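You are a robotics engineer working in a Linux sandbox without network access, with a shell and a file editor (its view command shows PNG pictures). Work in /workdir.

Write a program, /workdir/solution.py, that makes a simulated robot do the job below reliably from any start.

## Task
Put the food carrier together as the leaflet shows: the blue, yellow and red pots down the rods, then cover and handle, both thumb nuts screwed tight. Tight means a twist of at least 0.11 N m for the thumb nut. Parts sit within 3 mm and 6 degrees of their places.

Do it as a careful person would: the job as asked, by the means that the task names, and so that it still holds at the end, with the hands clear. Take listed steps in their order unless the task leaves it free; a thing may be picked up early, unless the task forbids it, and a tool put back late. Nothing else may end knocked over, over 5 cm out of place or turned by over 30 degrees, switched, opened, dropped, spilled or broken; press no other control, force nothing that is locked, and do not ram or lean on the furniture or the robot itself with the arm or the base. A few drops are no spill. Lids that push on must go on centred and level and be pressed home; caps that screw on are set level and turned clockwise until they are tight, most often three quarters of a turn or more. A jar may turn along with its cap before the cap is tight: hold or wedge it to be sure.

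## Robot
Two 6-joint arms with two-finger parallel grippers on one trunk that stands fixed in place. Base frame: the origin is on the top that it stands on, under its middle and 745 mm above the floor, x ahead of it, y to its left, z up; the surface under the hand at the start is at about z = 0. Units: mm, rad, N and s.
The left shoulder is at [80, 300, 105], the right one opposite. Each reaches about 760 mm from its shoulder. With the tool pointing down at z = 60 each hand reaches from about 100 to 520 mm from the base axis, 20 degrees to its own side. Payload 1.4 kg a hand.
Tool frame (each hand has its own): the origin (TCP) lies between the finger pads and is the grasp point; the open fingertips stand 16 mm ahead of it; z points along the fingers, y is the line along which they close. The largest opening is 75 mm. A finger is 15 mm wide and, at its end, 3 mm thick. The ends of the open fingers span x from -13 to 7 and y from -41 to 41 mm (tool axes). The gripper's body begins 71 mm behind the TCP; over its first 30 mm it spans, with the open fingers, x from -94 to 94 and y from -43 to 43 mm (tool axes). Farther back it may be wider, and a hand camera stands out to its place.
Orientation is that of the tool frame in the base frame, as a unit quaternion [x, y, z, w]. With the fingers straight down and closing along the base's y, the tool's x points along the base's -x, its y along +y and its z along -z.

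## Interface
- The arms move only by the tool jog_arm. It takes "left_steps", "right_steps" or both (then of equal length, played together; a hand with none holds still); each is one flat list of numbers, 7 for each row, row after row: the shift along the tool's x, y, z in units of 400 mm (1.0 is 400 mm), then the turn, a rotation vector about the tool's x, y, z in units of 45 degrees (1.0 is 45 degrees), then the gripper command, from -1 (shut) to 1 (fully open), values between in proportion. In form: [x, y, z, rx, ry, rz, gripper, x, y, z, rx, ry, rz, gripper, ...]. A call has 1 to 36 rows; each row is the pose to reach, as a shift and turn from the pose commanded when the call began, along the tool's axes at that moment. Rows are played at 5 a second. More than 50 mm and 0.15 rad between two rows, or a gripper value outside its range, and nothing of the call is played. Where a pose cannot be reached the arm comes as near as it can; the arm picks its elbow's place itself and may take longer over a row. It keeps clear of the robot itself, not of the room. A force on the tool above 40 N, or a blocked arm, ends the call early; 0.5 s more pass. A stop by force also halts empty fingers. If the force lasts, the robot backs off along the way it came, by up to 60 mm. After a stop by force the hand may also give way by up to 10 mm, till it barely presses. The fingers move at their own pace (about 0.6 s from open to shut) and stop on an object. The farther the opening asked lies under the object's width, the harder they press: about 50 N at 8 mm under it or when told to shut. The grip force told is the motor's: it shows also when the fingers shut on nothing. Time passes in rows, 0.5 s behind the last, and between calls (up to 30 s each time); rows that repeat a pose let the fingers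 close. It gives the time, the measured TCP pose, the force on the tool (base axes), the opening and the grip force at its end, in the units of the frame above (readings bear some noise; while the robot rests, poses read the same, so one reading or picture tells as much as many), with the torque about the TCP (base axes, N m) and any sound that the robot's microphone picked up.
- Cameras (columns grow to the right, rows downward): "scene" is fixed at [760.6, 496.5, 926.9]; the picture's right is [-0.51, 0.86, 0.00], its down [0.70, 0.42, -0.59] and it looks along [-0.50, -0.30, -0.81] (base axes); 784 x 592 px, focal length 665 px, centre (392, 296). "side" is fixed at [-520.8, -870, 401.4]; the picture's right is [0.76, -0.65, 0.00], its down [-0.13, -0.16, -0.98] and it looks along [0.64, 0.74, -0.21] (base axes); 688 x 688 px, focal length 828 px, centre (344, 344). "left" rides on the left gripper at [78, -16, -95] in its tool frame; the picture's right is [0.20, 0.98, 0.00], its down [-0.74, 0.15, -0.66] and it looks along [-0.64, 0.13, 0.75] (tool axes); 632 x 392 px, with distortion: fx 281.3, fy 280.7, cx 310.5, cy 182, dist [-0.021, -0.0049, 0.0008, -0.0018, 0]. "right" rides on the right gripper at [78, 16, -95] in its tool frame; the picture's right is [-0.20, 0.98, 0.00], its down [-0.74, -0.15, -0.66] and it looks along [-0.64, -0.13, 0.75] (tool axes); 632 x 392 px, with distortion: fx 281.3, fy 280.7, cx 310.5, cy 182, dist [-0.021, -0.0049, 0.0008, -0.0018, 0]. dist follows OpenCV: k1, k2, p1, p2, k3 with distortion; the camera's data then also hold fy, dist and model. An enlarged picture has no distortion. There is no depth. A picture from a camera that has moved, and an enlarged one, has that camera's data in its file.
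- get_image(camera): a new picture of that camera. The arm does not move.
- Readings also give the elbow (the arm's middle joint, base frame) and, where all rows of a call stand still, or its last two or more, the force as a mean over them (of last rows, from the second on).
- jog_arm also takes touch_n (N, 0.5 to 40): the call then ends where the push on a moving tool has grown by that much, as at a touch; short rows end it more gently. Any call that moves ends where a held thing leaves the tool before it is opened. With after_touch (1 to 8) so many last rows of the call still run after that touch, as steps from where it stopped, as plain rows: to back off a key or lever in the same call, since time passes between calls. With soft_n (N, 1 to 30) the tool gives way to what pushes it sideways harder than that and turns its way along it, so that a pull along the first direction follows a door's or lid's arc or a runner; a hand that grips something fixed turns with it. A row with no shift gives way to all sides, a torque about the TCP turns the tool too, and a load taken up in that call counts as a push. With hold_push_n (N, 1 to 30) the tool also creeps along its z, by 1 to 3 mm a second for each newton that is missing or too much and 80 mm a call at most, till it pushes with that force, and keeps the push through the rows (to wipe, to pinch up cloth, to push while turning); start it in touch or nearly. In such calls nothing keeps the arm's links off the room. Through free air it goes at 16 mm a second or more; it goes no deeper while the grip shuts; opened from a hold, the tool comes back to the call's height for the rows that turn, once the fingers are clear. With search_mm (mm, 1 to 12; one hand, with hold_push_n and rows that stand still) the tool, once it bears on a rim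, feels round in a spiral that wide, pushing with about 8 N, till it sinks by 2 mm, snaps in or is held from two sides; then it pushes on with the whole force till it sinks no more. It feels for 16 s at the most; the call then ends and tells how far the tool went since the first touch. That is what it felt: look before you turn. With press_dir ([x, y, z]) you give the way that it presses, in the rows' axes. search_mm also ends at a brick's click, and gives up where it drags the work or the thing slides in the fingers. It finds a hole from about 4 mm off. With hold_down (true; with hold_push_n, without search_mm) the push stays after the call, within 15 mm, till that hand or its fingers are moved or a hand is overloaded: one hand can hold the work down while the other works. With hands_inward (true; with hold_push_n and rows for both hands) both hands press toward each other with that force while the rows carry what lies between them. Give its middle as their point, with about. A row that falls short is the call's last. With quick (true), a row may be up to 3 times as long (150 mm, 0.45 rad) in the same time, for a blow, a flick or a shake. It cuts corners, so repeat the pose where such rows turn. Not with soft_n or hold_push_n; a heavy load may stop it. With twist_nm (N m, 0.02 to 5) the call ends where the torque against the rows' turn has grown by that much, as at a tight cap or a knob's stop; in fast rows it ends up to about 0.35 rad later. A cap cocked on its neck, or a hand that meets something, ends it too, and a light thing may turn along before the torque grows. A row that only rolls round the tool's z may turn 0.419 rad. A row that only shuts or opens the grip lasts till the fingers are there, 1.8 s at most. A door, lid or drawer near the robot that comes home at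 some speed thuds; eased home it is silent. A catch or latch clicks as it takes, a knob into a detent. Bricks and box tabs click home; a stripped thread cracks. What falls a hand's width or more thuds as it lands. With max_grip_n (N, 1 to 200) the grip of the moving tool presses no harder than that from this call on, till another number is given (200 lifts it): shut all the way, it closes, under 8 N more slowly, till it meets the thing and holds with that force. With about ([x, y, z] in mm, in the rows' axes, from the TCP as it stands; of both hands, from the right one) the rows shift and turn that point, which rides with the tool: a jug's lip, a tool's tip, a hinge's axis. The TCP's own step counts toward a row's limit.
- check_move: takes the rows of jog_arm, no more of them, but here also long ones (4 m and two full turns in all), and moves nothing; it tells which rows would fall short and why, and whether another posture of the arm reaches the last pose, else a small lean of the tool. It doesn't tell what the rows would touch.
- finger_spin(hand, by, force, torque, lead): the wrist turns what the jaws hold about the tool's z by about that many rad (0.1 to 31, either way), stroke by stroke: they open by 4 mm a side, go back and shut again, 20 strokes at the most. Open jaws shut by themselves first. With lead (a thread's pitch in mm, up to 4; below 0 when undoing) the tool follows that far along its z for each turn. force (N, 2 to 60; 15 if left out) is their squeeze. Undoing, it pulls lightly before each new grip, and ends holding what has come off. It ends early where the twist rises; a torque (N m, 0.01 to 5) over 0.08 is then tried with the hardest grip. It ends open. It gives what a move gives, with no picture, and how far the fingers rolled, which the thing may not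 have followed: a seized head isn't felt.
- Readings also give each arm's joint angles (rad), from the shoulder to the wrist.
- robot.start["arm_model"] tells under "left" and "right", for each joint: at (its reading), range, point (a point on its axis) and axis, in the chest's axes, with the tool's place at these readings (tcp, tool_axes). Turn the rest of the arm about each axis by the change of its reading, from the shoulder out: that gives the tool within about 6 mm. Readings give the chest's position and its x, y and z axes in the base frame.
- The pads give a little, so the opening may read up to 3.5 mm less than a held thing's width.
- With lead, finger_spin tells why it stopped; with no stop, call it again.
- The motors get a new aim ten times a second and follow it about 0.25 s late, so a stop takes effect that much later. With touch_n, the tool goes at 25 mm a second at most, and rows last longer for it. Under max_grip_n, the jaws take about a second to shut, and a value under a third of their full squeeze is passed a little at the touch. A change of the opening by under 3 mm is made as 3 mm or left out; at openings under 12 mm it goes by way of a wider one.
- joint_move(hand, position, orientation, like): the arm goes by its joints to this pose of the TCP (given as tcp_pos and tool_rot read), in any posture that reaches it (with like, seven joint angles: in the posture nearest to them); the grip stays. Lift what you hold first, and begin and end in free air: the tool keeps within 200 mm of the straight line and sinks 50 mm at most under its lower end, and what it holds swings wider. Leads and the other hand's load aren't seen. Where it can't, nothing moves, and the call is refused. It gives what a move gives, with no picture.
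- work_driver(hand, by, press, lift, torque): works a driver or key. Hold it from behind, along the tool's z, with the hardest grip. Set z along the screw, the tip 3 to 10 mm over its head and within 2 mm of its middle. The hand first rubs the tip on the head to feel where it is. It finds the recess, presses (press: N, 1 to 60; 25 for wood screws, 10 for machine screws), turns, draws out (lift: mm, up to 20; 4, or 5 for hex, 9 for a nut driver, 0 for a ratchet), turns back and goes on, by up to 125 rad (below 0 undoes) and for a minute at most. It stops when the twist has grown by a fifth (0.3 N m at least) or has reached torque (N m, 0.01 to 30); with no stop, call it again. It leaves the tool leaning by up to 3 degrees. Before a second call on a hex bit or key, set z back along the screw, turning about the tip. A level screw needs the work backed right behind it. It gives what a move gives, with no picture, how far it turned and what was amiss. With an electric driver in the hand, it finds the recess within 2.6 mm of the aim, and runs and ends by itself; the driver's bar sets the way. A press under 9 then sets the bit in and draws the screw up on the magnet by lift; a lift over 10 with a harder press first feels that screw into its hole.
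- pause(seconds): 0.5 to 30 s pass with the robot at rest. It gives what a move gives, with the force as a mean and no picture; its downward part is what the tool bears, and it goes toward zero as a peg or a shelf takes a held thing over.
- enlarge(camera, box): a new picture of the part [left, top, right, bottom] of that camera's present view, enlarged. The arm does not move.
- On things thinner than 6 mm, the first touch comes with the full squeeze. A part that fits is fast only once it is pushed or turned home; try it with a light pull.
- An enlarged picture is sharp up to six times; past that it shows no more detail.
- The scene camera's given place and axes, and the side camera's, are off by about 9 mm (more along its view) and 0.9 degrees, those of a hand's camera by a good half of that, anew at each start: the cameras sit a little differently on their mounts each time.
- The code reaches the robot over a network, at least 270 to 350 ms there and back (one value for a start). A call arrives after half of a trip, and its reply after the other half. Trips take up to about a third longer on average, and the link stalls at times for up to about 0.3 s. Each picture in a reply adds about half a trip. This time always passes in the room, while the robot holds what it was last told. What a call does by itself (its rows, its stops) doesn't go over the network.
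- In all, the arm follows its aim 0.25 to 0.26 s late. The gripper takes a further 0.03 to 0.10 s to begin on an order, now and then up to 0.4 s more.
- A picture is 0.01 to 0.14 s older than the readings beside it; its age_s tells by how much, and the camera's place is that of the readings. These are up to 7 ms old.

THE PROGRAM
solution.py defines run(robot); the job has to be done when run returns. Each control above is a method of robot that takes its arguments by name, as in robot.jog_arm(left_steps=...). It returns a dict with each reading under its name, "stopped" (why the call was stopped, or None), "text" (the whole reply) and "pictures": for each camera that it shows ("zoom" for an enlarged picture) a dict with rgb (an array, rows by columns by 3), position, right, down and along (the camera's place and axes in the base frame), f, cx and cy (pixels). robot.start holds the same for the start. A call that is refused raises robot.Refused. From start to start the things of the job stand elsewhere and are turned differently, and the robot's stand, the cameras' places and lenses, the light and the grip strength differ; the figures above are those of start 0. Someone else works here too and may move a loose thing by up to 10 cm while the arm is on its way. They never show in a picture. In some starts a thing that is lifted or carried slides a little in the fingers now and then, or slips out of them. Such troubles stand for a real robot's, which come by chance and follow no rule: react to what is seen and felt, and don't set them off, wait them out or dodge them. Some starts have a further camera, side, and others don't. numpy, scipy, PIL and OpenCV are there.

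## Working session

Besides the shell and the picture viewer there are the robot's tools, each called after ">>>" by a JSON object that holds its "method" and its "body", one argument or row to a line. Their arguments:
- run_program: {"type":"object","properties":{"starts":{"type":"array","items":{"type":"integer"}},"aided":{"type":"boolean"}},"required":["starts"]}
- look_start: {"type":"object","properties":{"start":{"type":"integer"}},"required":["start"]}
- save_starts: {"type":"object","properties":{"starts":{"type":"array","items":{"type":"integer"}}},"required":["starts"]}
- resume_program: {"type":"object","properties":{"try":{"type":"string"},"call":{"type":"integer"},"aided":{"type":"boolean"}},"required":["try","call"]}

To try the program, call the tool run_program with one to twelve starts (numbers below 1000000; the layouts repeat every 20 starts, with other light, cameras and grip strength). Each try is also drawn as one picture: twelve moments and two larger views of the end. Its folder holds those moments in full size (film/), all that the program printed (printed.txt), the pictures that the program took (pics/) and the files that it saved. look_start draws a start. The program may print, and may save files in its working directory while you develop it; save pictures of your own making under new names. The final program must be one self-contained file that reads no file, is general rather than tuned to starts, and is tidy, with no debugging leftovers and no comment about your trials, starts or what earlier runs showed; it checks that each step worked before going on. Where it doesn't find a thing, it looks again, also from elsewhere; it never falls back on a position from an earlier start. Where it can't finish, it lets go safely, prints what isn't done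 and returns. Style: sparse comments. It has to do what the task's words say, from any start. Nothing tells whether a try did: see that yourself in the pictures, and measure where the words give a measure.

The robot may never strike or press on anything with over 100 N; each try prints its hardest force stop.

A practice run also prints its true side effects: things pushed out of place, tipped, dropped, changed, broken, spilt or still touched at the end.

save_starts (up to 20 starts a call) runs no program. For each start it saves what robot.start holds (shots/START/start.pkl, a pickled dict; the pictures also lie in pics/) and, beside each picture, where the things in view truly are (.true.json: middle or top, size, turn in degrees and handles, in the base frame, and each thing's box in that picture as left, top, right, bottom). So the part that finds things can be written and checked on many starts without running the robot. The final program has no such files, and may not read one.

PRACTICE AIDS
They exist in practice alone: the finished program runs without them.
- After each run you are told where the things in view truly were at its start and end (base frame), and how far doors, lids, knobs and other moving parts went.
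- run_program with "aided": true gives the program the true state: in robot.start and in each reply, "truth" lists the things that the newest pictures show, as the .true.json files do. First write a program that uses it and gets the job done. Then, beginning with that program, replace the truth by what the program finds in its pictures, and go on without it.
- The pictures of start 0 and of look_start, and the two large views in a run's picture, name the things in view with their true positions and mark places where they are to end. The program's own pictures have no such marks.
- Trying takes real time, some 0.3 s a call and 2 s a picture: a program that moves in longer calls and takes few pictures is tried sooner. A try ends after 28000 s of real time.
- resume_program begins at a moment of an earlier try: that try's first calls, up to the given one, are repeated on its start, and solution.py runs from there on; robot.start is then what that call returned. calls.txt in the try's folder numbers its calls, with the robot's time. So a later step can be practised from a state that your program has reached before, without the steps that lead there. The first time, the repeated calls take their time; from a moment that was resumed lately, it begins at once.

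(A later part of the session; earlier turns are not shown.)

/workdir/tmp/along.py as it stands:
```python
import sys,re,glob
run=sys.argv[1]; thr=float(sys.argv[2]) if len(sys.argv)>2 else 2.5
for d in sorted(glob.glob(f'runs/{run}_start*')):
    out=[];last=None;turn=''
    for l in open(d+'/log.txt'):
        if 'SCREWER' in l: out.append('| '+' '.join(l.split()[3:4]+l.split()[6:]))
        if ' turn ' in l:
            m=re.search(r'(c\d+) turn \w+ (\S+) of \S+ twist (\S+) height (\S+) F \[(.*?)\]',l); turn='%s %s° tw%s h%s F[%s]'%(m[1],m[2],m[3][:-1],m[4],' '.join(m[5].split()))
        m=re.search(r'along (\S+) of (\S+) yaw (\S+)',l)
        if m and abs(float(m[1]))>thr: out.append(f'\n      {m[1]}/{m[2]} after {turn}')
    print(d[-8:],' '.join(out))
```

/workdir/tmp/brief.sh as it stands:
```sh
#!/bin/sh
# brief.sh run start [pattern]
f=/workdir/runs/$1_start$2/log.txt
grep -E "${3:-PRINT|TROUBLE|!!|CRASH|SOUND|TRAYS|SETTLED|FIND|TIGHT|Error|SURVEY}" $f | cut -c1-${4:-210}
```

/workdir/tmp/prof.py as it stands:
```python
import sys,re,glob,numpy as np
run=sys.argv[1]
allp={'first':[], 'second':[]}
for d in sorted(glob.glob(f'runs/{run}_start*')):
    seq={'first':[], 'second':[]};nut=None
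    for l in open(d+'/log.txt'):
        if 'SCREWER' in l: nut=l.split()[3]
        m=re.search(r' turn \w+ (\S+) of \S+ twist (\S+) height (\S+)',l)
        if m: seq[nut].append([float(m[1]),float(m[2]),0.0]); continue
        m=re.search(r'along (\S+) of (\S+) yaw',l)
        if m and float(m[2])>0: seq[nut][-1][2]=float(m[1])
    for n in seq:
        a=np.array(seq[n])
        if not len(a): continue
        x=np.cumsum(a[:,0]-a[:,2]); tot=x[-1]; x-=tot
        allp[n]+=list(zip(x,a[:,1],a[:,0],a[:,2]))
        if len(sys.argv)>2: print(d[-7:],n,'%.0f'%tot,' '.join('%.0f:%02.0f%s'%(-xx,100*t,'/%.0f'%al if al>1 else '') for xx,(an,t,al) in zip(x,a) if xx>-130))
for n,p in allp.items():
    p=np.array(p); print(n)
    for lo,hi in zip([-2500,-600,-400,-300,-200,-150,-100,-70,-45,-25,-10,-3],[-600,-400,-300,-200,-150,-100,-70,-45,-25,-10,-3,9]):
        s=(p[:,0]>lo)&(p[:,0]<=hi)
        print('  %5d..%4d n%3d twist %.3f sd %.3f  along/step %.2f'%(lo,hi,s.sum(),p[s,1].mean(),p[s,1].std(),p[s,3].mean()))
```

>>> {"method": "run_program", "body": {
  "starts": [42,43,44,46,47,48,49,51,52,55,58,50],
  "aided": true
}}

```text
start 42: the program ran to its end; ended at 2212 s after 1107 calls; force stops 0; side effects: none; picture: runs/031_start42/film.png
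truly, at the start (base frame, mm): carrier frame middle [389.0, 120.0, 76.0], turned -177.0 degrees; blue enamel pot middle [317.0, -117.0, 27.0], turned 1.0 degrees; yellow enamel pot middle [308.0, 553.0, 27.0], turned 2.0 degrees; red enamel pot middle [313.0, 403.0, 27.0], turned 2.0 degrees; enamel cover middle [319.0, -267.0, 20.0], turned 1.0 degrees; carrying handle middle [445.0, 482.0, 32.0], turned -88.0 degrees; thumb nut middle [449.0, -130.0, 13.0], turned -89.0 degrees; thumb nut middle [450.0, -210.0, 13.0], turned -89.0 degrees; cover tray middle [353.0, -192.0, 6.0], turned -89.0 degrees; pot tray middle [345.0, 479.0, 6.0], turned -88.0 degrees; grooved pillar middle [296.0, -313.0, -110.0], turned -90.0 degrees; food carrier leaflet middle [611.0, 113.0, 133.0], turned -90.0 degrees; grooved pillar middle [232.0, -313.0, -110.0], turned -90.0 degrees; folded teal t-shirt middle [505.0, -206.0, -148.0], turned -91.0 degrees; linen tray middle [505.0, -203.0, -157.0], turned -90.0 degrees; grooved pillar middle [168.0, -313.0, -110.0], turned -90.0 degrees
truly, at the end (base frame, mm): carrier frame middle [386.0, 129.0, 76.0], turned 165.0 degrees; blue enamel pot middle [385.0, 128.0, 27.0], turned -15.0 degrees; yellow enamel pot middle [387.0, 128.0, 67.0], turned -16.0 degrees; red enamel pot middle [387.0, 129.0, 107.0], turned -16.0 degrees; enamel cover middle [386.0, 129.0, 137.0], turned -16.0 degrees; carrying handle middle [386.0, 129.0, 164.0], turned 164.0 degrees; thumb nut middle [456.0, 110.0, 149.0], turned -134.0 degrees; thumb nut middle [317.0, 148.0, 149.0], turned -129.0 degrees; pot tray middle [345.0, 479.0, 6.0], turned -88.0 degrees; cover tray middle [352.0, -192.0, 6.0], turned -89.0 degrees; grooved pillar middle [296.0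, -313.0, -110.0], turned -90.0 degrees; grooved pillar middle [232.0, -313.0, -110.0], turned -90.0 degrees; grooved pillar middle [168.0, -313.0, -110.0], turned -90.0 degrees; balcony door left sash middle [289.0, 741.0, 362.0], slid to 0.0 (shut 0.0, open 600.0); grooved pillar middle [104.0, -313.0, -110.0], turned -90.0 degrees; food carrier leaflet middle [611.0, 113.0, 133.0], turned -90.0 degrees
truly, parts that move: balcony door left sash slides from 0 (shut) to 600 (open) mm: 0 at the start, 0 to 0 on the way, 0 at the end

start 43: the program ran to its end; ended at 1799 s after 910 calls; force stops 0; side effects: none; picture: runs/031_start43/film.png
truly, at the start (base frame, mm): carrier frame middle [400.0, 175.0, 76.0], turned 80.0 degrees; blue enamel pot middle [320.0, -133.0, 27.0], turned 0.0 degrees; yellow enamel pot middle [320.0, 537.0, 27.0], turned 0.0 degrees; red enamel pot middle [320.0, 387.0, 27.0], turned 0.0 degrees; enamel cover middle [320.0, -283.0, 20.0], turned 0.0 degrees; carrying handle middle [455.0, 462.0, 32.0], turned -90.0 degrees; thumb nut middle [452.0, -148.0, 13.0], turned -90.0 degrees; thumb nut middle [452.0, -228.0, 13.0], turned -90.0 degrees; cover tray middle [355.0, -208.0, 6.0], turned -90.0 degrees; pot tray middle [355.0, 462.0, 6.0], turned -90.0 degrees; food carrier leaflet middle [605.0, 127.0, 133.0], turned -90.0 degrees; linen tray middle [505.0, -203.0, -157.0], turned -90.0 degrees; pane tray middle [200.0, -203.0, -149.0], turned -90.0 degrees
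truly, at the end (base frame, mm): carrier frame middle [390.0, 164.0, 76.0], turned 48.0 degrees; blue enamel pot middle [390.0, 163.0, 27.0], turned 48.0 degrees; yellow enamel pot middle [390.0, 163.0, 67.0], turned -132.0 degrees; red enamel pot middle [389.0, 164.0, 107.0], turned -132.0 degrees; enamel cover middle [390.0, 164.0, 137.0], turned 48.0 degrees; carrying handle middle [390.0, 164.0, 164.0], turned -132.0 degrees; thumb nut middle [438.0, 218.0, 149.0], turned 170.0 degrees; thumb nut middle [342.0, 110.0, 149.0], turned -78.0 degrees; pot tray middle [355.0, 462.0, 6.0], turned -90.0 degrees; cover tray middle [355.0, -208.0, 6.0], turned -90.0 degrees; balcony door left sash middle [289.0, 741.0, 362.0], slid to 0.0 (shut 0.0, open 600.0); food carrier leaflet middle [605.0, 127.0, 133.0], turned -90.0 degrees; pane tray middle [200.0, -203.0, -149.0], turned -90.0 degrees
truly, parts that move: balcony door left sash slides from 0 (shut) to 600 (open) mm: 0 at the start, 0 to 0 on the way, 0 at the end

start 44: the program ran to its end; ended at 1899 s after 906 calls; force stops 0; side effects: none; picture: runs/031_start44/film.png
truly, at the start (base frame, mm): carrier frame middle [394.0, 165.0, 76.0], turned -116.0 degrees; blue enamel pot middle [318.0, -89.0, 27.0], turned -1.0 degrees; yellow enamel pot middle [320.0, 587.0, 27.0], turned 0.0 degrees; red enamel pot middle [320.0, 437.0, 27.0], turned 0.0 degrees; enamel cover middle [317.0, -239.0, 20.0], turned -1.0 degrees; carrying handle middle [455.0, 512.0, 32.0], turned -90.0 degrees; thumb nut middle [450.0, -105.0, 13.0], turned -91.0 degrees; thumb nut middle [449.0, -185.0, 13.0], turned -91.0 degrees; cover tray middle [353.0, -164.0, 6.0], turned -91.0 degrees;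 pot tray middle [355.0, 512.0, 6.0], turned -90.0 degrees; balcony door left sash middle [289.0, 791.0, 362.0], slid to 0.0 (shut 0.0, open 600.0)
truly, at the end (base frame, mm): carrier frame middle [384.0, 154.0, 76.0], turned -156.0 degrees; blue enamel pot middle [383.0, 153.0, 27.0], turned 24.0 degrees; yellow enamel pot middle [384.0, 153.0, 67.0], turned -156.0 degrees; red enamel pot middle [383.0, 154.0, 107.0], turned 24.0 degrees; enamel cover middle [384.0, 154.0, 137.0], turned 25.0 degrees; carrying handle middle [384.0, 154.0, 164.0], turned -156.0 degrees; thumb nut middle [318.0, 124.0, 149.0], turned -115.0 degrees; thumb nut middle [449.0, 183.0, 149.0], turned -146.0 degrees; pot tray middle [355.0, 512.0, 6.0], turned -90.0 degrees; cover tray middle [353.0, -164.0, 6.0], turned -91.0 degrees; food carrier leaflet middle [607.0, 172.0, 133.0], turned -89.0 degrees; balcony door left sash middle [289.0, 791.0, 362.0], slid to 0.0 (shut 0.0, open 600.0)
truly, parts that move: balcony door left sash slides from 0 (shut) to 600 (open) mm: 0 at the start, 0 to 0 on the way, 0 at the end

start 46: the program ran to its end; ended at 1648 s after 791 calls; force stops 0; side effects: none; picture: runs/031_start46/film.png
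truly, at the start (base frame, mm): carrier frame middle [367.0, 98.0, 76.0], turned 98.0 degrees; blue enamel pot middle [316.0, -105.0, 27.0], turned 0.0 degrees; yellow enamel pot middle [310.0, 547.0, 27.0], turned -2.0 degrees; red enamel pot middle [303.0, 397.0, 27.0], turned -2.0 degrees; enamel cover middle [316.0, -255.0, 20.0], turned 0.0 degrees; carrying handle middle [441.0, 467.0, 32.0], turned -92.0 degrees; thumb nut middle [448.0, -119.0, 13.0], turned -90.0 degrees; thumb nut middle [448.0, -199.0, 13.0], turned -90.0 degrees; cover tray middle [351.0, -180.0, 6.0], turned -90.0 degrees; pot tray middle [341.0, 471.0, 6.0], turned -92.0 degrees; grooved pillar middle [296.0, -313.0, -110.0], turned -90.0 degrees; grooved pillar middle [232.0, -313.0, -110.0], turned -90.0 degrees; food carrier leaflet middle [610.0, 95.0, 133.0], turned -90.0 degrees; linen tray middle [505.0, -203.0, -157.0], turned -90.0 degrees; pane tray middle [200.0, -203.0, -149.0], turned -90.0 degrees
truly, at the end (base frame, mm): carrier frame middle [362.0, 95.0, 76.0], turned 88.0 degrees; blue enamel pot middle [363.0, 95.0, 27.0], turned 88.0 degrees; yellow enamel pot middle [363.0, 94.0, 67.0], turned -92.0 degrees; red enamel pot middle [363.0, 94.0, 107.0], turned -92.0 degrees; enamel cover middle [363.0, 95.0, 137.0], turned 88.0 degrees; carrying handle middle [363.0, 96.0, 164.0], turned 88.0 degrees; thumb nut middle [365.0, 166.0, 149.0], turned -122.0 degrees; thumb nut middle [360.0, 23.0, 149.0], turned -56.0 degrees; pot tray middle [341.0, 471.0, 6.0], turned -92.0 degrees; cover tray middle [351.0, -180.0, 6.0], turned -90.0 degrees; grooved pillar middle [296.0, -313.0, -110.0], turned -90.0 degrees; grooved pillar middle [232.0, -313.0, -110.0],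 turned -90.0 degrees; balcony door left sash middle [289.0, 741.0, 362.0], slid to 0.0 (shut 0.0, open 600.0)
truly, parts that move: balcony door left sash slides from 0 (shut) to 600 (open) mm: 0 at the start, 0 to 0 on the way, 0 at the end

start 47: the program ran to its end; ended at 1698 s after 843 calls; force stops 0; side effects: none; picture: runs/031_start47/film.png
truly, at the start (base frame, mm): carrier frame middle [376.0, 119.0, 76.0], turned -85.0 degrees; blue enamel pot middle [320.0, -133.0, 27.0], turned 0.0 degrees; yellow enamel pot middle [307.0, 571.0, 27.0], turned -1.0 degrees; red enamel pot middle [263.0, 413.0, 27.0], turned 171.0 degrees; enamel cover middle [320.0, -283.0, 20.0], turned 0.0 degrees; carrying handle middle [442.0, 495.0, 32.0], turned -91.0 degrees; thumb nut middle [452.0, -148.0, 13.0], turned -90.0 degrees; thumb nut middle [452.0, -228.0, 13.0], turned -90.0 degrees; cover tray middle [355.0, -208.0, 6.0], turned -90.0 degrees; pot tray middle [342.0, 496.0, 6.0], turned -91.0 degrees; food carrier leaflet middle [609.0, 135.0, 133.0], turned -90.0 degrees
truly, at the end (base frame, mm): carrier frame middle [370.0, 115.0, 76.0], turned -108.0 degrees; blue enamel pot middle [370.0, 116.0, 27.0], turned 72.0 degrees; yellow enamel pot middle [371.0, 114.0, 67.0], turned -108.0 degrees; red enamel pot middle [371.0, 114.0, 107.0], turned 72.0 degrees; enamel cover middle [371.0, 115.0, 137.0], turned 72.0 degrees; carrying handle middle [371.0, 116.0, 164.0], turned 72.0 degrees; thumb nut middle [348.0, 46.0, 149.0], turned 147.0 degrees; thumb nut middle [392.0, 184.0, 149.0], turned 156.0 degrees; cover tray middle [355.0, -208.0, 6.0], turned -90.0 degrees; pot tray middle [342.0, 496.0, 6.0], turned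 -91.0 degrees; balcony door left sash middle [289.0, 741.0, 362.0], slid to 0.0 (shut 0.0, open 600.0); food carrier leaflet middle [609.0, 135.0, 133.0], turned -90.0 degrees
truly, parts that move: balcony door left sash slides from 0 (shut) to 600 (open) mm: 0 at the start, 0 to 0 on the way, 0 at the end

start 48: the program ran to its end; ended at 1935 s after 982 calls; force stops 0; side effects: none; picture: runs/031_start48/film.png
truly, at the start (base frame, mm): carrier frame middle [375.0, 75.0, 76.0], turned -88.0 degrees; blue enamel pot middle [320.0, -133.0, 27.0], turned 0.0 degrees; yellow enamel pot middle [320.0, 537.0, 27.0], turned 0.0 degrees; red enamel pot middle [320.0, 387.0, 27.0], turned 0.0 degrees; enamel cover middle [320.0, -283.0, 20.0], turned 0.0 degrees; carrying handle middle [455.0, 462.0, 32.0], turned -90.0 degrees; thumb nut middle [452.0, -148.0, 13.0], turned -90.0 degrees; thumb nut middle [452.0, -228.0, 13.0], turned -90.0 degrees; cover tray middle [355.0, -208.0, 6.0], turned -90.0 degrees; pot tray middle [355.0, 462.0, 6.0], turned -90.0 degrees; grooved pillar middle [296.0, -313.0, -110.0], turned -90.0 degrees; food carrier leaflet middle [605.0, 127.0, 133.0], turned -90.0 degrees; folded teal t-shirt middle [505.0, -206.0, -148.0], turned -91.0 degrees; linen tray middle [505.0, -203.0, -157.0], turned -90.0 degrees; pane tray middle [200.0, -203.0, -149.0], turned -90.0 degrees; brown carton front bottom flap middle [86.0, 237.0, -161.0], turned to 0.0 degrees (shut 90.0, open 0.0)
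truly, at the end (base frame, mm): carrier frame middle [370.0, 76.0, 76.0], turned -122.0 degrees; blue enamel pot middle [371.0, 76.0, 27.0], turned 58.0 degrees; yellow enamel pot middle [370.0, 77.0, 67.0], turned -122.0 degrees; red enamel pot middle [371.0, 75.0, 107.0], turned -122.0 degrees; enamel cover middle [371.0, 75.0, 137.0], turned 58.0 degrees; carrying handle middle [371.0, 76.0, 164.0], turned 58.0 degrees; thumb nut middle [408.0, 137.0, 149.0], turned -156.0 degrees; thumb nut middle [332.0, 15.0, 149.0], turned -82.0 degrees; pot tray middle [355.0, 462.0, 6.0], turned -90.0 degrees; cover tray middle [355.0, -208.0, 6.0], turned -90.0 degrees; grooved pillar middle [296.0, -313.0, -110.0], turned -90.0 degrees; balcony door left sash middle [289.0, 741.0, 362.0], slid to 0.0 (shut 0.0, open 600.0); food carrier leaflet middle [605.0, 127.0, 133.0], turned -90.0 degrees
truly, parts that move: brown carton front bottom flap turns from 90 (shut) to 0 (open) degrees: 0 at the start, 0 to 0 on the way, 0 at the end; balcony door left sash slides from 0 (shut) to 600 (open) mm: 0 at the start, 0 to 0 on the way, 0 at the end; brown carton right bottom flap turns from 90 (shut) to 0 (open) degrees: -0 at the start, -0 to -0 on the way, -0 at the end

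start 49: the program ran to its end; ended at 1955 s after 959 calls; force stops 0; side effects: none; picture: runs/031_start49/film.png
truly, at the start (base frame, mm): carrier frame middle [391.0, 64.0, 76.0], turned 125.0 degrees; blue enamel pot middle [320.0, -183.0, 27.0], turned 0.0 degrees; yellow enamel pot middle [320.0, 487.0, 27.0], turned 0.0 degrees; red enamel pot middle [305.0, 322.0, 27.0], turned 166.0 degrees; enamel cover middle [320.0, -333.0, 20.0], turned 0.0 degrees; carrying handle middle [455.0, 412.0, 32.0], turned -90.0 degrees; thumb nut middle [452.0, -198.0, 13.0], turned -90.0 degrees; thumb nut middle [452.0, -278.0, 13.0], turned -90.0 degrees; cover tray middle [355.0, -258.0, 6.0], turned -90.0 degrees; pot tray middle [355.0, 412.0, 6.0], turned -90.0 degrees; grooved pillar middle [296.0, -363.0, -110.0], turned -90.0 degrees; folded teal t-shirt middle [505.0, -256.0, -148.0], turned -91.0 degrees; grooved pillar middle [232.0, -363.0, -110.0], turned -90.0 degrees; food carrier leaflet middle [605.0, 77.0, 133.0], turned -90.0 degrees; linen tray middle [505.0, -253.0, -157.0], turned -90.0 degrees; grooved pillar middle [168.0, -363.0, -110.0], turned -90.0 degrees
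truly, at the end (base frame, mm): carrier frame middle [387.0, 55.0, 76.0], turned 111.0 degrees; blue enamel pot middle [387.0, 54.0, 27.0], turned -69.0 degrees; yellow enamel pot middle [387.0, 54.0, 67.0], turned -69.0 degrees; red enamel pot middle [387.0, 54.0, 107.0], turned 111.0 degrees; enamel cover middle [388.0, 55.0, 137.0], turned 111.0 degrees; carrying handle middle [388.0, 56.0, 164.0], turned 111.0 degrees; thumb nut middle [413.0, -13.0, 149.0], turned -54.0 degrees; thumb nut middle [361.0, 122.0, 149.0], turned -18.0 degrees; pot tray middle [355.0, 412.0, 6.0], turned -90.0 degrees; cover tray middle [355.0, -258.0, 6.0], turned -90.0 degrees; balcony door left sash middle [289.0, 691.0, 362.0], slid to 0.0 (shut 0.0, open 600.0); grooved pillar middle [296.0, -363.0, -110.0], turned -90.0 degrees; grooved pillar middle [232.0, -363.0, -110.0], turned -90.0 degrees; grooved pillar middle [168.0, -363.0, -110.0], turned -90.0 degrees; grooved pillar middle [104.0, -363.0, -110.0], turned -90.0 degrees; pane tray middle [200.0, -253.0, -149.0], turned -90.0 degrees
truly, parts that move: balcony door left sash slides from 0 (shut) to 600 (open) mm: 0 at the start, 0 to 0 on the way, 0 at the end

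start 51: the program ran to its end; ended at 1688 s after 848 calls; force stops 0; side effects: none; picture: runs/031_start51/film.png
truly, at the start (base frame, mm): carrier frame middle [396.0, 168.0, 76.0], turned 112.0 degrees; blue enamel pot middle [320.0, -133.0, 27.0], turned 0.0 degrees; yellow enamel pot middle [320.0, 537.0, 27.0], turned 0.0 degrees; red enamel pot middle [320.0, 387.0, 27.0], turned 0.0 degrees; enamel cover middle [320.0, -283.0, 20.0], turned 0.0 degrees; carrying handle middle [455.0, 462.0, 32.0], turned -90.0 degrees; thumb nut middle [452.0, -148.0, 13.0], turned -90.0 degrees; thumb nut middle [452.0, -228.0, 13.0], turned -90.0 degrees; cover tray middle [355.0, -208.0, 6.0], turned -90.0 degrees; pot tray middle [355.0, 462.0, 6.0], turned -90.0 degrees; grooved pillar middle [296.0, -313.0, -110.0], turned -90.0 degrees; food carrier leaflet middle [608.0, 133.0, 133.0], turned -89.0 degrees; grooved pillar middle [232.0, -313.0, -110.0], turned -90.0 degrees; folded teal t-shirt middle [505.0, -206.0, -148.0], turned -91.0 degrees; linen tray middle [505.0, -203.0, -157.0], turned -90.0 degrees; grooved pillar middle [168.0, -313.0, -110.0], turned -90.0 degrees
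truly, at the end (base frame, mm): carrier frame middle [378.0, 164.0, 76.0], turned 79.0 degrees; blue enamel pot middle [379.0, 164.0, 27.0], turned -101.0 degrees; yellow enamel pot middle [379.0, 164.0, 67.0], turned -102.0 degrees; red enamel pot middle [379.0, 164.0, 107.0], turned -101.0 degrees; enamel cover middle [378.0, 164.0, 137.0], turned 78.0 degrees; carrying handle middle [378.0, 165.0, 164.0], turned 78.0 degrees; thumb nut middle [364.0, 94.0, 149.0], turned 153.0 degrees; thumb nut middle [393.0, 235.0, 149.0], turned -110.0 degrees; cover tray middle [355.0, -208.0, 6.0], turned -90.0 degrees; grooved pillar middle [296.0, -313.0, -110.0], turned -90.0 degrees; grooved pillar middle [232.0, -313.0, -110.0], turned -90.0 degrees; pot tray middle [355.0, 462.0, 6.0], turned -90.0 degrees; grooved pillar middle [168.0, -313.0, -110.0], turned -90.0 degrees; grooved pillar middle [104.0, -313.0, -110.0], turned -90.0 degrees; pane tray middle [200.0, -203.0, -149.0], turned -90.0 degrees; folded teal t-shirt middle [505.0, -206.0, -148.0], turned -91.0 degrees
truly, parts that move: balcony door left sash slides from 0 (shut) to 600 (open) mm: 0 at the start, 0 to 0 on the way, 0 at the end

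start 52: the program ran to its end; ended at 2093 s after 1040 calls; force stops 0; side effects: none; picture: runs/031_start52/film.png
truly, at the start (base frame, mm): carrier frame middle [377.0, 164.0, 76.0], turned -96.0 degrees; blue enamel pot middle [320.0, -133.0, 27.0], turned 0.0 degrees; yellow enamel pot middle [320.0, 537.0, 27.0], turned 0.0 degrees; red enamel pot middle [320.0, 387.0, 27.0], turned 0.0 degrees; enamel cover middle [320.0, -283.0, 20.0], turned 0.0 degrees; carrying handle middle [455.0, 462.0, 32.0], turned -90.0 degrees; thumb nut middle [452.0, -148.0, 13.0], turned -90.0 degrees; thumb nut middle [452.0, -228.0, 13.0], turned -90.0 degrees; cover tray middle [355.0, -208.0, 6.0], turned -90.0 degrees; pot tray middle [355.0, 462.0, 6.0], turned -90.0 degrees; grooved pillar middle [296.0, -313.0, -110.0], turned -90.0 degrees; food carrier leaflet middle [607.0, 132.0, 133.0], turned -90.0 degrees; grooved pillar middle [232.0, -313.0, -110.0], turned -90.0 degrees; folded teal t-shirt middle [506.0, -198.0, -127.0], turned -89.0 degrees; folded teal t-shirt middle [505.0, -206.0, -148.0], turned -91.0 degrees; linen tray middle [505.0, -203.0, -157.0], turned -90.0 degrees
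truly, at the end (base frame, mm): carrier frame middle [366.0, 161.0, 76.0], turned -133.0 degrees; blue enamel pot middle [367.0, 161.0, 27.0], turned 47.0 degrees; yellow enamel pot middle [367.0, 160.0, 67.0], turned -133.0 degrees; red enamel pot middle [367.0, 160.0, 107.0], turned -133.0 degrees; enamel cover middle [366.0, 161.0, 137.0], turned -134.0 degrees; carrying handle middle [366.0, 160.0, 164.0], turned -134.0 degrees; thumb nut middle [317.0, 108.0, 149.0], turned -136.0 degrees; thumb nut middle [416.0, 213.0, 149.0], turned 143.0 degrees; pot tray middle [355.0, 462.0, 6.0], turned -90.0 degrees; cover tray middle [355.0, -208.0, 6.0], turned -90.0 degrees; grooved pillar middle [296.0, -313.0, -110.0], turned -90.0 degrees; grooved pillar middle [232.0, -313.0, -110.0], turned -90.0 degrees; grooved pillar middle [168.0, -313.0, -110.0], turned -90.0 degrees; balcony door left sash middle [289.0, 741.0, 362.0], slid to 0.0 (shut 0.0, open 600.0); food carrier leaflet middle [607.0, 132.0, 133.0], turned -90.0 degrees
truly, parts that move: balcony door left sash slides from 0 (shut) to 600 (open) mm: 0 at the start, 0 to 0 on the way, 0 at the end

start 55: the program ran to its end; ended at 1867 s after 933 calls; force stops 0; side effects: none; picture: runs/031_start55/film.png
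truly, at the start (base frame, mm): carrier frame middle [382.0, 63.0, 76.0], turned 109.0 degrees; blue enamel pot middle [320.0, -183.0, 27.0], turned 0.0 degrees; yellow enamel pot middle [312.0, 516.0, 27.0], turned -2.0 degrees; red enamel pot middle [308.0, 366.0, 27.0], turned -2.0 degrees; enamel cover middle [320.0, -333.0, 20.0], turned 0.0 degrees; carrying handle middle [445.0, 437.0, 32.0], turned -92.0 degrees; thumb nut middle [452.0, -198.0, 13.0], turned -90.0 degrees; thumb nut middle [452.0, -278.0, 13.0], turned -90.0 degrees; cover tray middle [355.0, -258.0, 6.0], turned -90.0 degrees; pot tray middle [345.0, 440.0, 6.0], turned -92.0 degrees; food carrier leaflet middle [609.0, 160.0, 133.0], turned -90.0 degrees; grooved pillar middle [296.0, -363.0, -110.0], turned -90.0 degrees; grooved pillar middle [232.0, -363.0, -110.0], turned -90.0 degrees; linen tray middle [505.0, -253.0, -157.0], turned -90.0 degrees; pane tray middle [200.0, -253.0, -149.0], turned -90.0 degrees
truly, at the end (base frame, mm): carrier frame middle [380.0, 62.0, 76.0], turned 100.0 degrees; blue enamel pot middle [381.0, 61.0, 27.0], turned -80.0 degrees; yellow enamel pot middle [380.0, 62.0, 67.0], turned -80.0 degrees; red enamel pot middle [381.0, 62.0, 107.0], turned -80.0 degrees; enamel cover middle [381.0, 62.0, 137.0], turned 100.0 degrees; carrying handle middle [381.0, 63.0, 164.0], turned 100.0 degrees; thumb nut middle [368.0, 133.0, 149.0], turned -140.0 degrees; thumb nut middle [393.0, -9.0, 149.0], turned -142.0 degrees; cover tray middle [355.0, -258.0, 6.0], turned -90.0 degrees; grooved pillar middle [296.0, -363.0, -110.0], turned -90.0 degrees; pot tray middle [345.0, 440.0, 6.0], turned -92.0 degrees; grooved pillar middle [232.0, -363.0, -110.0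], turned -90.0 degrees; balcony door left sash middle [289.0, 691.0, 362.0], slid to 0.0 (shut 0.0, open 600.0); pane tray middle [200.0, -253.0, -149.0], turned -90.0 degrees; linen tray middle [505.0, -253.0, -157.0], turned -90.0 degrees; food carrier leaflet middle [609.0, 160.0, 133.0], turned -90.0 degrees
truly, parts that move: balcony door left sash slides from 0 (shut) to 600 (open) mm: 0 at the start, 0 to 0 on the way, 0 at the end

start 58: the program ran to its end; ended at 2057 s after 994 calls; force stops 0; side effects: none; picture: runs/031_start58/film.png
truly, at the start (base frame, mm): carrier frame middle [376.0, 121.0, 76.0], turned -73.0 degrees; blue enamel pot middle [317.0, -146.0, 27.0], turned 0.0 degrees; yellow enamel pot middle [320.0, 537.0, 27.0], turned 0.0 degrees; red enamel pot middle [320.0, 387.0, 27.0], turned 0.0 degrees; enamel cover middle [317.0, -296.0, 20.0], turned 0.0 degrees; carrying handle middle [455.0, 462.0, 32.0], turned -90.0 degrees; thumb nut middle [449.0, -161.0, 13.0], turned -90.0 degrees; thumb nut middle [449.0, -241.0, 13.0], turned -90.0 degrees; cover tray middle [352.0, -221.0, 6.0], turned -90.0 degrees; pot tray middle [355.0, 462.0, 6.0], turned -90.0 degrees; grooved pillar middle [296.0, -313.0, -110.0], turned -90.0 degrees; food carrier leaflet middle [605.0, 127.0, 133.0], turned -90.0 degrees; grooved pillar middle [232.0, -313.0, -110.0], turned -90.0 degrees; linen tray middle [505.0, -203.0, -157.0], turned -90.0 degrees; pane tray middle [200.0, -203.0, -149.0], turned -90.0 degrees
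truly, at the end (base frame, mm): carrier frame middle [364.0, 113.0, 76.0], turned -108.0 degrees; blue enamel pot middle [363.0, 113.0, 27.0], turned -108.0 degrees; yellow enamel pot middle [365.0, 113.0, 67.0], turned -108.0 degrees; red enamel pot middle [364.0, 113.0, 107.0], turned -108.0 degrees; enamel cover middle [363.0, 113.0, 137.0], turned 72.0 degrees; carrying handle middle [364.0, 114.0, 164.0], turned 72.0 degrees; thumb nut middle [342.0, 45.0, 149.0], turned -179.0 degrees; thumb nut middle [386.0, 182.0, 149.0], turned -113.0 degrees; pot tray middle [355.0, 462.0, 6.0], turned -90.0 degrees; cover tray middle [352.0, -221.0, 6.0], turned -90.0 degrees; grooved pillar middle [296.0, -313.0, -110.0], turned -90.0 degrees; grooved pillar middle [232.0, -313.0, -110.0], turned -90.0 degrees; balcony door left sash middle [289.0, 741.0, 362.0], slid to 0.0 (shut 0.0, open 600.0); food carrier leaflet middle [605.0, 127.0, 133.0], turned -90.0 degrees
truly, parts that move: balcony door left sash slides from 0 (shut) to 600 (open) mm: 0 at the start, 0 to 0 on the way, 0 at the end

start 50: the program ran to its end; ended at 1748 s after 905 calls; force stops 0; side effects: none; picture: runs/031_start50/film.png
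truly, at the start (base frame, mm): carrier frame middle [390.0, 73.0, 76.0], turned -19.0 degrees; blue enamel pot middle [320.0, -133.0, 27.0], turned 0.0 degrees; yellow enamel pot middle [320.0, 537.0, 27.0], turned 0.0 degrees; red enamel pot middle [301.0, 380.0, 27.0], turned 13.0 degrees; enamel cover middle [320.0, -283.0, 20.0], turned 0.0 degrees; carrying handle middle [455.0, 462.0, 32.0], turned -90.0 degrees; thumb nut middle [452.0, -148.0, 13.0], turned -90.0 degrees; thumb nut middle [452.0, -228.0, 13.0], turned -90.0 degrees; cover tray middle [355.0, -208.0, 6.0], turned -90.0 degrees; pot tray middle [355.0, 462.0, 6.0], turned -90.0 degrees; food carrier leaflet middle [605.0, 127.0, 133.0], turned -90.0 degrees; folded teal t-shirt middle [506.0, -198.0, -127.0], turned -89.0 degrees; folded teal t-shirt middle [505.0, -206.0, -148.0], turned -91.0 degrees; linen tray middle [505.0, -203.0, -157.0], turned -90.0 degrees
truly, at the end (base frame, mm): carrier frame middle [389.0, 76.0, 76.0], turned -37.0 degrees; blue enamel pot middle [389.0, 75.0, 27.0], turned -38.0 degrees; yellow enamel pot middle [390.0, 75.0, 67.0], turned -37.0 degrees; red enamel pot middle [390.0, 75.0, 107.0], turned -37.0 degrees; enamel cover middle [389.0, 75.0, 137.0], turned -37.0 degrees; carrying handle middle [390.0, 76.0, 164.0], turned 142.0 degrees; thumb nut middle [332.0, 119.0, 149.0], turned -163.0 degrees; thumb nut middle [447.0, 32.0, 149.0], turned -64.0 degrees; pot tray middle [355.0, 462.0, 6.0], turned -90.0 degrees; cover tray middle [355.0, -208.0, 6.0], turned -90.0 degrees; balcony door left sash middle [289.0, 741.0, 362.0], slid to 0.0 (shut 0.0, open 600.0); food carrier leaflet middle [605.0, 127.0, 133.0], turned -90.0 degrees
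truly, parts that move: balcony door left sash slides from 0 (shut) to 600 (open) mm: 0 at the start, 0 to 0 on the way, 0 at the end
```

```bash
cd /workdir; for s in 42 43 44 46 47 48 49 50 51 52 55 58; do echo "== $s"; tmp/brief.sh 031 $s "PRINT|CRASH|SOUND|FIND|TIGHT|Error" 130 | sed 's/thumb nut //; s/frame (.*yaw/yaw/; s/tilt.*//'; done
```

```text
== 42
 1644 c816 TIGHT second went 12.53 twist 0.182 yaw -6.2 
 2139 c1070 TIGHT first went 12.86 twist 0.235 yaw -9.8 
 2171 c1087 TIGHT second went 0.04 twist 0.230 yaw -14.2 
 2201 c1104 TIGHT first went 0.04 twist 0.434 yaw -14.8 
 2208 c1106 PRINT The food carrier is put together and both thumb nuts are tight.
== 43
 1483 c734 TIGHT second went 9.26 twist 0.190 yaw 64.7 
 1708 c863 TIGHT first went 5.15 twist 0.227 yaw 60.1 
 1759 c890 TIGHT second went 0.31 twist 0.243 yaw 53.8 
 1790 c907 TIGHT first went 0.07 twist 0.187 yaw 49.1 
 1795 c909 PRINT The food carrier is put together and both thumb nuts are tight.
== 44
 1561 c727 TIGHT second went 10.91 twist 0.252 yaw 44.0 
 1804 c859 TIGHT first went 5.00 twist 0.333 yaw 35.2 
 1852 c883 TIGHT second went 0.32 twist 0.294 yaw 31.5 
 1889 c903 TIGHT first went 0.12 twist 0.252 yaw 25.2 
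 1895 c905 PRINT The food carrier is put together and both thumb nuts are tight.
== 46
 1355 c648 TIGHT second went 7.55 twist 0.249 yaw 98.4 
 1565 c750 TIGHT first went 5.86 twist 0.240 yaw 94.7 
 1596 c765 TIGHT second went 0.00 twist 0.401 yaw 90.9 
 1638 c788 TIGHT first went 0.29 twist 0.322 yaw 88.0 
 1644 c790 PRINT The food carrier is put together and both thumb nuts are tight.
== 47
 1399 c685 TIGHT second went 4.80 twist 0.244 yaw 88.9 
 1611 c798 TIGHT first went 5.85 twist 0.326 yaw 82.7 
 1661 c825 TIGHT second went 0.34 twist 0.217 yaw 77.5 
 1689 c840 TIGHT first went 0.00 twist 0.322 yaw 72.5 
 1695 c842 PRINT The food carrier is put together and both thumb nuts are tight.
== 48
 1457 c724 TIGHT second went 10.38 twist 0.221 yaw 83.5 
 1826 c923 TIGHT first went 8.84 twist 0.347 yaw 68.5 
 1879 c952 TIGHT second went 0.43 twist 0.500 yaw 60.9 
 1925 c979 TIGHT first went 0.38 twist 0.247 yaw 57.4 
 1931 c981 PRINT The food carrier is put together and both thumb nuts are tight.
== 49
  251 c158 PRINT red pot: it did not come up with the hand
  277 c166 PRINT red pot: it cannot go on as it is held
  378 c229 PRINT cover: it is no longer where it was
 1572 c781 TIGHT second went 6.14 twist 0.244 yaw 125.9 
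 1851 c909 TIGHT first went 8.25 twist 0.250 yaw 118.4 
 1887 c927 TIGHT second went 0.05 twist 0.322 yaw 115.0 
 1944 c956 TIGHT first went 0.44 twist 0.294 yaw 110.3 
 1950 c958 PRINT The food carrier is put together and both thumb nuts are tight.
== 50
 1455 c765 TIGHT second went 6.66 twist 0.305 yaw 157.8 
 1658 c857 TIGHT first went 6.61 twist 0.324 yaw 148.5 
 1711 c889 TIGHT second went 0.48 twist 0.424 yaw 146.0 
 1737 c902 TIGHT first went 0.00 twist 0.363 yaw 143.1 
 1743 c904 PRINT The food carrier is put together and both thumb nuts are tight.
== 51
  216 c117 PRINT red pot: the left arm was stopped in row 7 (left hand): the held thing left the tool; the commanded pose is now t
  334 c190 PRINT cover: the right arm was stopped in row 7 (right hand): the held thing left the tool; the commanded pose is now t
 1389 c692 TIGHT second went 0.64 twist 0.215 yaw 95.7 
 1610 c807 TIGHT first went 6.68 twist 0.397 yaw 89.8 
 1653 c831 TIGHT second went 0.24 twist 0.325 yaw 86.5 
 1679 c845 TIGHT first went 0.00 twist 0.233 yaw 77.6 
 1684 c847 PRINT The food carrier is put together and both thumb nuts are tight.
== 52
  574 c320 PRINT first thumb nut: the left arm was stopped in row 8 (left hand): the held thing left the tool; the commanded pose 
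 1705 c836 TIGHT second went 14.76 twist 0.235 yaw 63.9 
 2024 c1008 TIGHT first went 8.51 twist 0.263 yaw 56.1 
 2054 c1022 TIGHT second went 0.00 twist 0.276 yaw 52.1 
 2084 c1037 TIGHT first went 0.00 twist 0.272 yaw 46.7 
 2089 c1039 PRINT The food carrier is put together and both thumb nuts are tight.
== 55
 1546 c767 TIGHT second went 13.07 twist 0.305 yaw 111.2 
 1794 c898 TIGHT first went 6.47 twist 0.212 yaw 106.3 
 1829 c916 TIGHT second went 0.03 twist 0.256 yaw 103.3 
 1857 c930 TIGHT first went 0.00 twist 0.332 yaw 100.0 
 1863 c932 PRINT The food carrier is put together and both thumb nuts are tight.
== 58
  424 c242 PRINT handle: the left arm was stopped in row 6 (left hand): the held thing left the tool; the commanded pose is now th
 1673 c804 TIGHT second went 13.77 twist 0.250 yaw 90.9 
 1958 c943 TIGHT first went 7.32 twist 0.377 yaw 85.7 
 2018 c976 TIGHT second went 0.46 twist 0.291 yaw 77.6 
 2047 c991 TIGHT first went 0.00 twist 0.251 yaw 72.1 
 2053 c993 PRINT The food carrier is put together and both thumb nuts are tight.
```

```bash
cd /workdir && python3 tmp/along.py 031 4.5; python3 tmp/prof.py 031 v | head -24
```

```text
_start42 | first left 25 [ 26. -19.] | second left 30 [ 34. -96.] | first left 20 [ 10. -40.] | second left 30 [ 37. -103.] | first left 20 [ 9. -46.]
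_start43 | first left 40 [ 6. -74.] | second right 50 [106. -4.] | first left 40 [-11. -76.] | second right 50 [114. -6.] | first left 45 [-22. -77.]
_start44 | first left 40 [-11. -76.] | second right 50 [108. -7.] | first left 45 [-29. -79.] 
      4.9/5.2 after c857 5° tw0.32 h-1.02 F[-1.3 -1.6 -0.1] | second right 50 [116. -4.] | first left 20 [25. -0.]
_start46 | first left 40 [ 22. -88.] | second right 40 [106. -4.] | first left 40 [ 21. -89.] | second right 40 [106. -9.] | first left 40 [ 12. -88.]
_start47 | first left 35 [ 15. -90.] | second right 40 [102. -13.] | first left 35 [ 5. -85.] | second right 40 [109. -11.] | first left 35 [ -5. -85.]
_start48 | first left 35 [ 14. -91.] | second right 35 [104. -11.] | first left 40 [ 9. -91.] | second right 40 [107. -18.] | first left 40 [-15. -90.]
_start49 | first left 30 [ 39. -101.] | second right 45 [100. 25.] | first left 30 [ 37. -103.] | second right 45 [99. 14.] | first left 35 [ 34. -101.]
_start50 | first left 30 [ 32. -108.] | second left 25 [ 3. -42.] | first left 30 [ 28. -107.] 
      5.9/6.6 after c855 7° tw0.33 h-0.15 F[-1. 0.8 -0.2] | second left 25 [ -9. -54.] | first left 30 [ 31. -104.]
_start51 | first left 35 [ 33. -77.] | second right 40 [87. 7.] | first left 30 [ 13. -77.] | second right 50 [110. -10.] | first left 35 [ 3. -77.] 
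      5.7/4.8 after c843 5° tw0.22 h-0.27 F[1.3 -2.7 -0.8]
_start52 | first left 30 [ 4. -76.] | second right 50 [112. -8.] | first left 45 [ -7. -77.] 
      5.1/11.3 after c1006 11° tw0.25 h-1.32 F[-1. -1.5 0.6] | second right 45 [116. -4.] | first left 40 [-23. -78.] 
      5.2/5.5 after c1035 6° tw0.26 h-1.46 F[-0.9 -2.9 -0.1]
_start55 | first left 35 [ 31. -94.] | second right 45 [101. 1.] | first left 30 [ 30. -95.] | second right 45 [101. -4.] | first left 35 [ 21. -94.]
_start58 | first left 30 [ 24. -86.] | second right 40 [96. 1.] | first left 40 [ 15. -85.] | second right 50 [108. -17.] | first left 35 [ -5. -85.] 
      5.1/5.0 after c989 5° tw0.24 h-0.89 F[-0.5 -1.6 0.5]
start42 first 2192 120:01 108:09 97:03 86:07 75:01 63:08 52:12 43:09 34:16 27:11 20:16 15:20 11:14 7:28 5:24/4 3:46 -0:44
start42 second 2157 122:04 111:-0 99:01 87:03 75:10 65:05 54:09 43:09 33:10 24:06 13:16 9:16/1 4:18/1 1:25/1 -0:23/3
start43 first 2211 129:13 121:15 114:09 105:00 95:16 90:09 83:06 74:12 66:15 60:14 54:20 49:08 43:-0 37:20 32:20 28:15 23:20 18:23 14:22 11:21 8:23 6:22/2 2:21 -0:18/4
start43 second 2247 128:08 118:08 107:03 95:09 84:06 74:04 62:04 50:05 39:17 35:17 31:17 28:22 25:07/1 22:19/1 20:17/3 16:06 12:04 5:-0 -0:23/2
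start44 first 2091 127:08 117:14 109:14 102:06 92:14 85:09 77:15 70:02 61:13 52:08 43:02 32:10 22:23 16:09 11:17 8:27/2 8:33/5 3:08 1:34/2 -0:26/4
start44 second 2311 120:05 112:04/4 100:06 88:06 77:00 64:09 54:10 44:10 35:06/1 26:15/2 22:19/2 20:24/2 14:21 7:-9 1:16 -0:28/4
start46 first 2143 124:08 114:09 103:12 95:14 88:-3 80:12 71:04 62:13 54:13 46:10 37:16 31:03 23:05 17:24/3 12:05 6:-7 1:20 -0:32/3
start46 second 2236 124:06 112:-6 100:02 88:05 76:-4 64:14 57:-1 48:11 37:09 27:13 19:13 12:19 7:15 3:17/1 0:25/1 -0:40/4
start47 first 2166 124:07 108:08 89:12 80:09 71:14 64:15 57:13 50:17 45:15 39:26 34:14 29:20 24:12 19:10 13:16 9:26 4:22 1:35 1:32/4 -0:32/4
start47 second 2349 122:04 104:13 97:05 86:04 76:15 70:16 64:08 56:-1 47:16 43:18 39:16 35:16 31:22 28:23 24:28 22:22/2 19:24/1 14:07 10:03 4:-19 1:24/2 -0:22/3
start48 first 2205 127:13 119:15 113:15 107:17 102:13 96:19 91:15 85:11 77:05 69:18 64:15 59:13 52:22 47:08 43:15 38:16 33:15 28:21 26:23/2 26:34/4 21:13 16:18 11:00 4:-4 -0:25/3
start48 second 2350 119:07 107:14 99:03 90:15 83:18 78:14 72:10 64:11 56:14 51:18 47:20 44:19 39:17 36:24 33:22 30:20/1 27:22 24:16/2 20:16/1 14:14 7:-2 1:19 -0:49/3
start49 first 2242 117:17 111:05 102:09 91:07 76:16 69:02 59:10 46:14 40:14 34:17 29:16 26:31 25:24/4 21:24 16:20 11:-6 5:-5 0:40 -0:29/4
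start49 second 2299 126:06 115:10 105:12 96:06 86:13 78:09 69:15 63:18 58:19 53:19 48:17 43:13 37:22 32:24 27:05 22:03 18:05 13:19/1 10:23 7:22/2 5:25/2 2:50/2 -0:33/2
start50 first 2201 114:06 94:-0 75:10 58:08 39:14 30:14 24:12 16:12 8:15 2:09 1:33/6 -0:36/3
start50 second 2255 122:06 111:11 102:13 95:16 89:08 81:03 73:18 68:15 62:11 55:19 52:21 48:22 44:23 40:24 36:24 33:29 29:30 26:31 22:26 17:14 11:02 5:02 1:33 -0:42/2
start51 first 2134 124:10 107:06 89:13 81:13 73:17 68:09 61:13 53:15 46:10 38:13 30:12 22:16 17:10 9:25 4:15 -0:18 -1:39/3 -0:23/6
start51 second 2196 115:10 57:24/2 45:21/2 39:08 33:04 25:15 20:25/2 18:21/2 12:-1 6:05 3:23/2 -0:32
start52 first 2177 126:14 119:09 109:01 99:15 92:04 83:06 73:05 63:11 54:12 46:13 38:10 28:08 18:10 7:-5 1:26/5 -0:27/5
start52 second 2281 126:09 115:10 104:09 94:04 82:06 70:08 58:-0 46:16 40:03 34:15 28:19 23:21 19:12 14:16 11:19/1 7:07/1 4:16/1 -0:23/1 -0:26/4
start55 first 2096 125:13 117:12 108:13 100:10 90:14 83:17 79:13 72:17 67:09 60:09 51:09 43:15 37:12 29:07 19:-6 9:14 2:15 1:21/4 -0:32/3
start55 second 2444 129:10 118:04 107:00 96:12 87:05 78:10 68:11 57:11 48:14 40:12 32:17 28:14 23:12 15:26 11:24 8:31 5:31/1 3:34/2 -0:26/1
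start58 first 2124 126:08 115:12 108:10 98:09 87:05 76:14 69:11 60:10 50:14 43:13 36:08 26:11 18:10 8:13 1:19 -0:37/3 -0:25/5
start58 second 2381 126:06 116:09 105:11 96:03 85:11 76:09 66:13 59:21 55:16 50:13 45:25 42:16/1 38:19 33:18 31:24/2 28:25/1 25:27/2 21:16/1 17:18 11:-0 5:-4 1:25/2 -0:29/3
```

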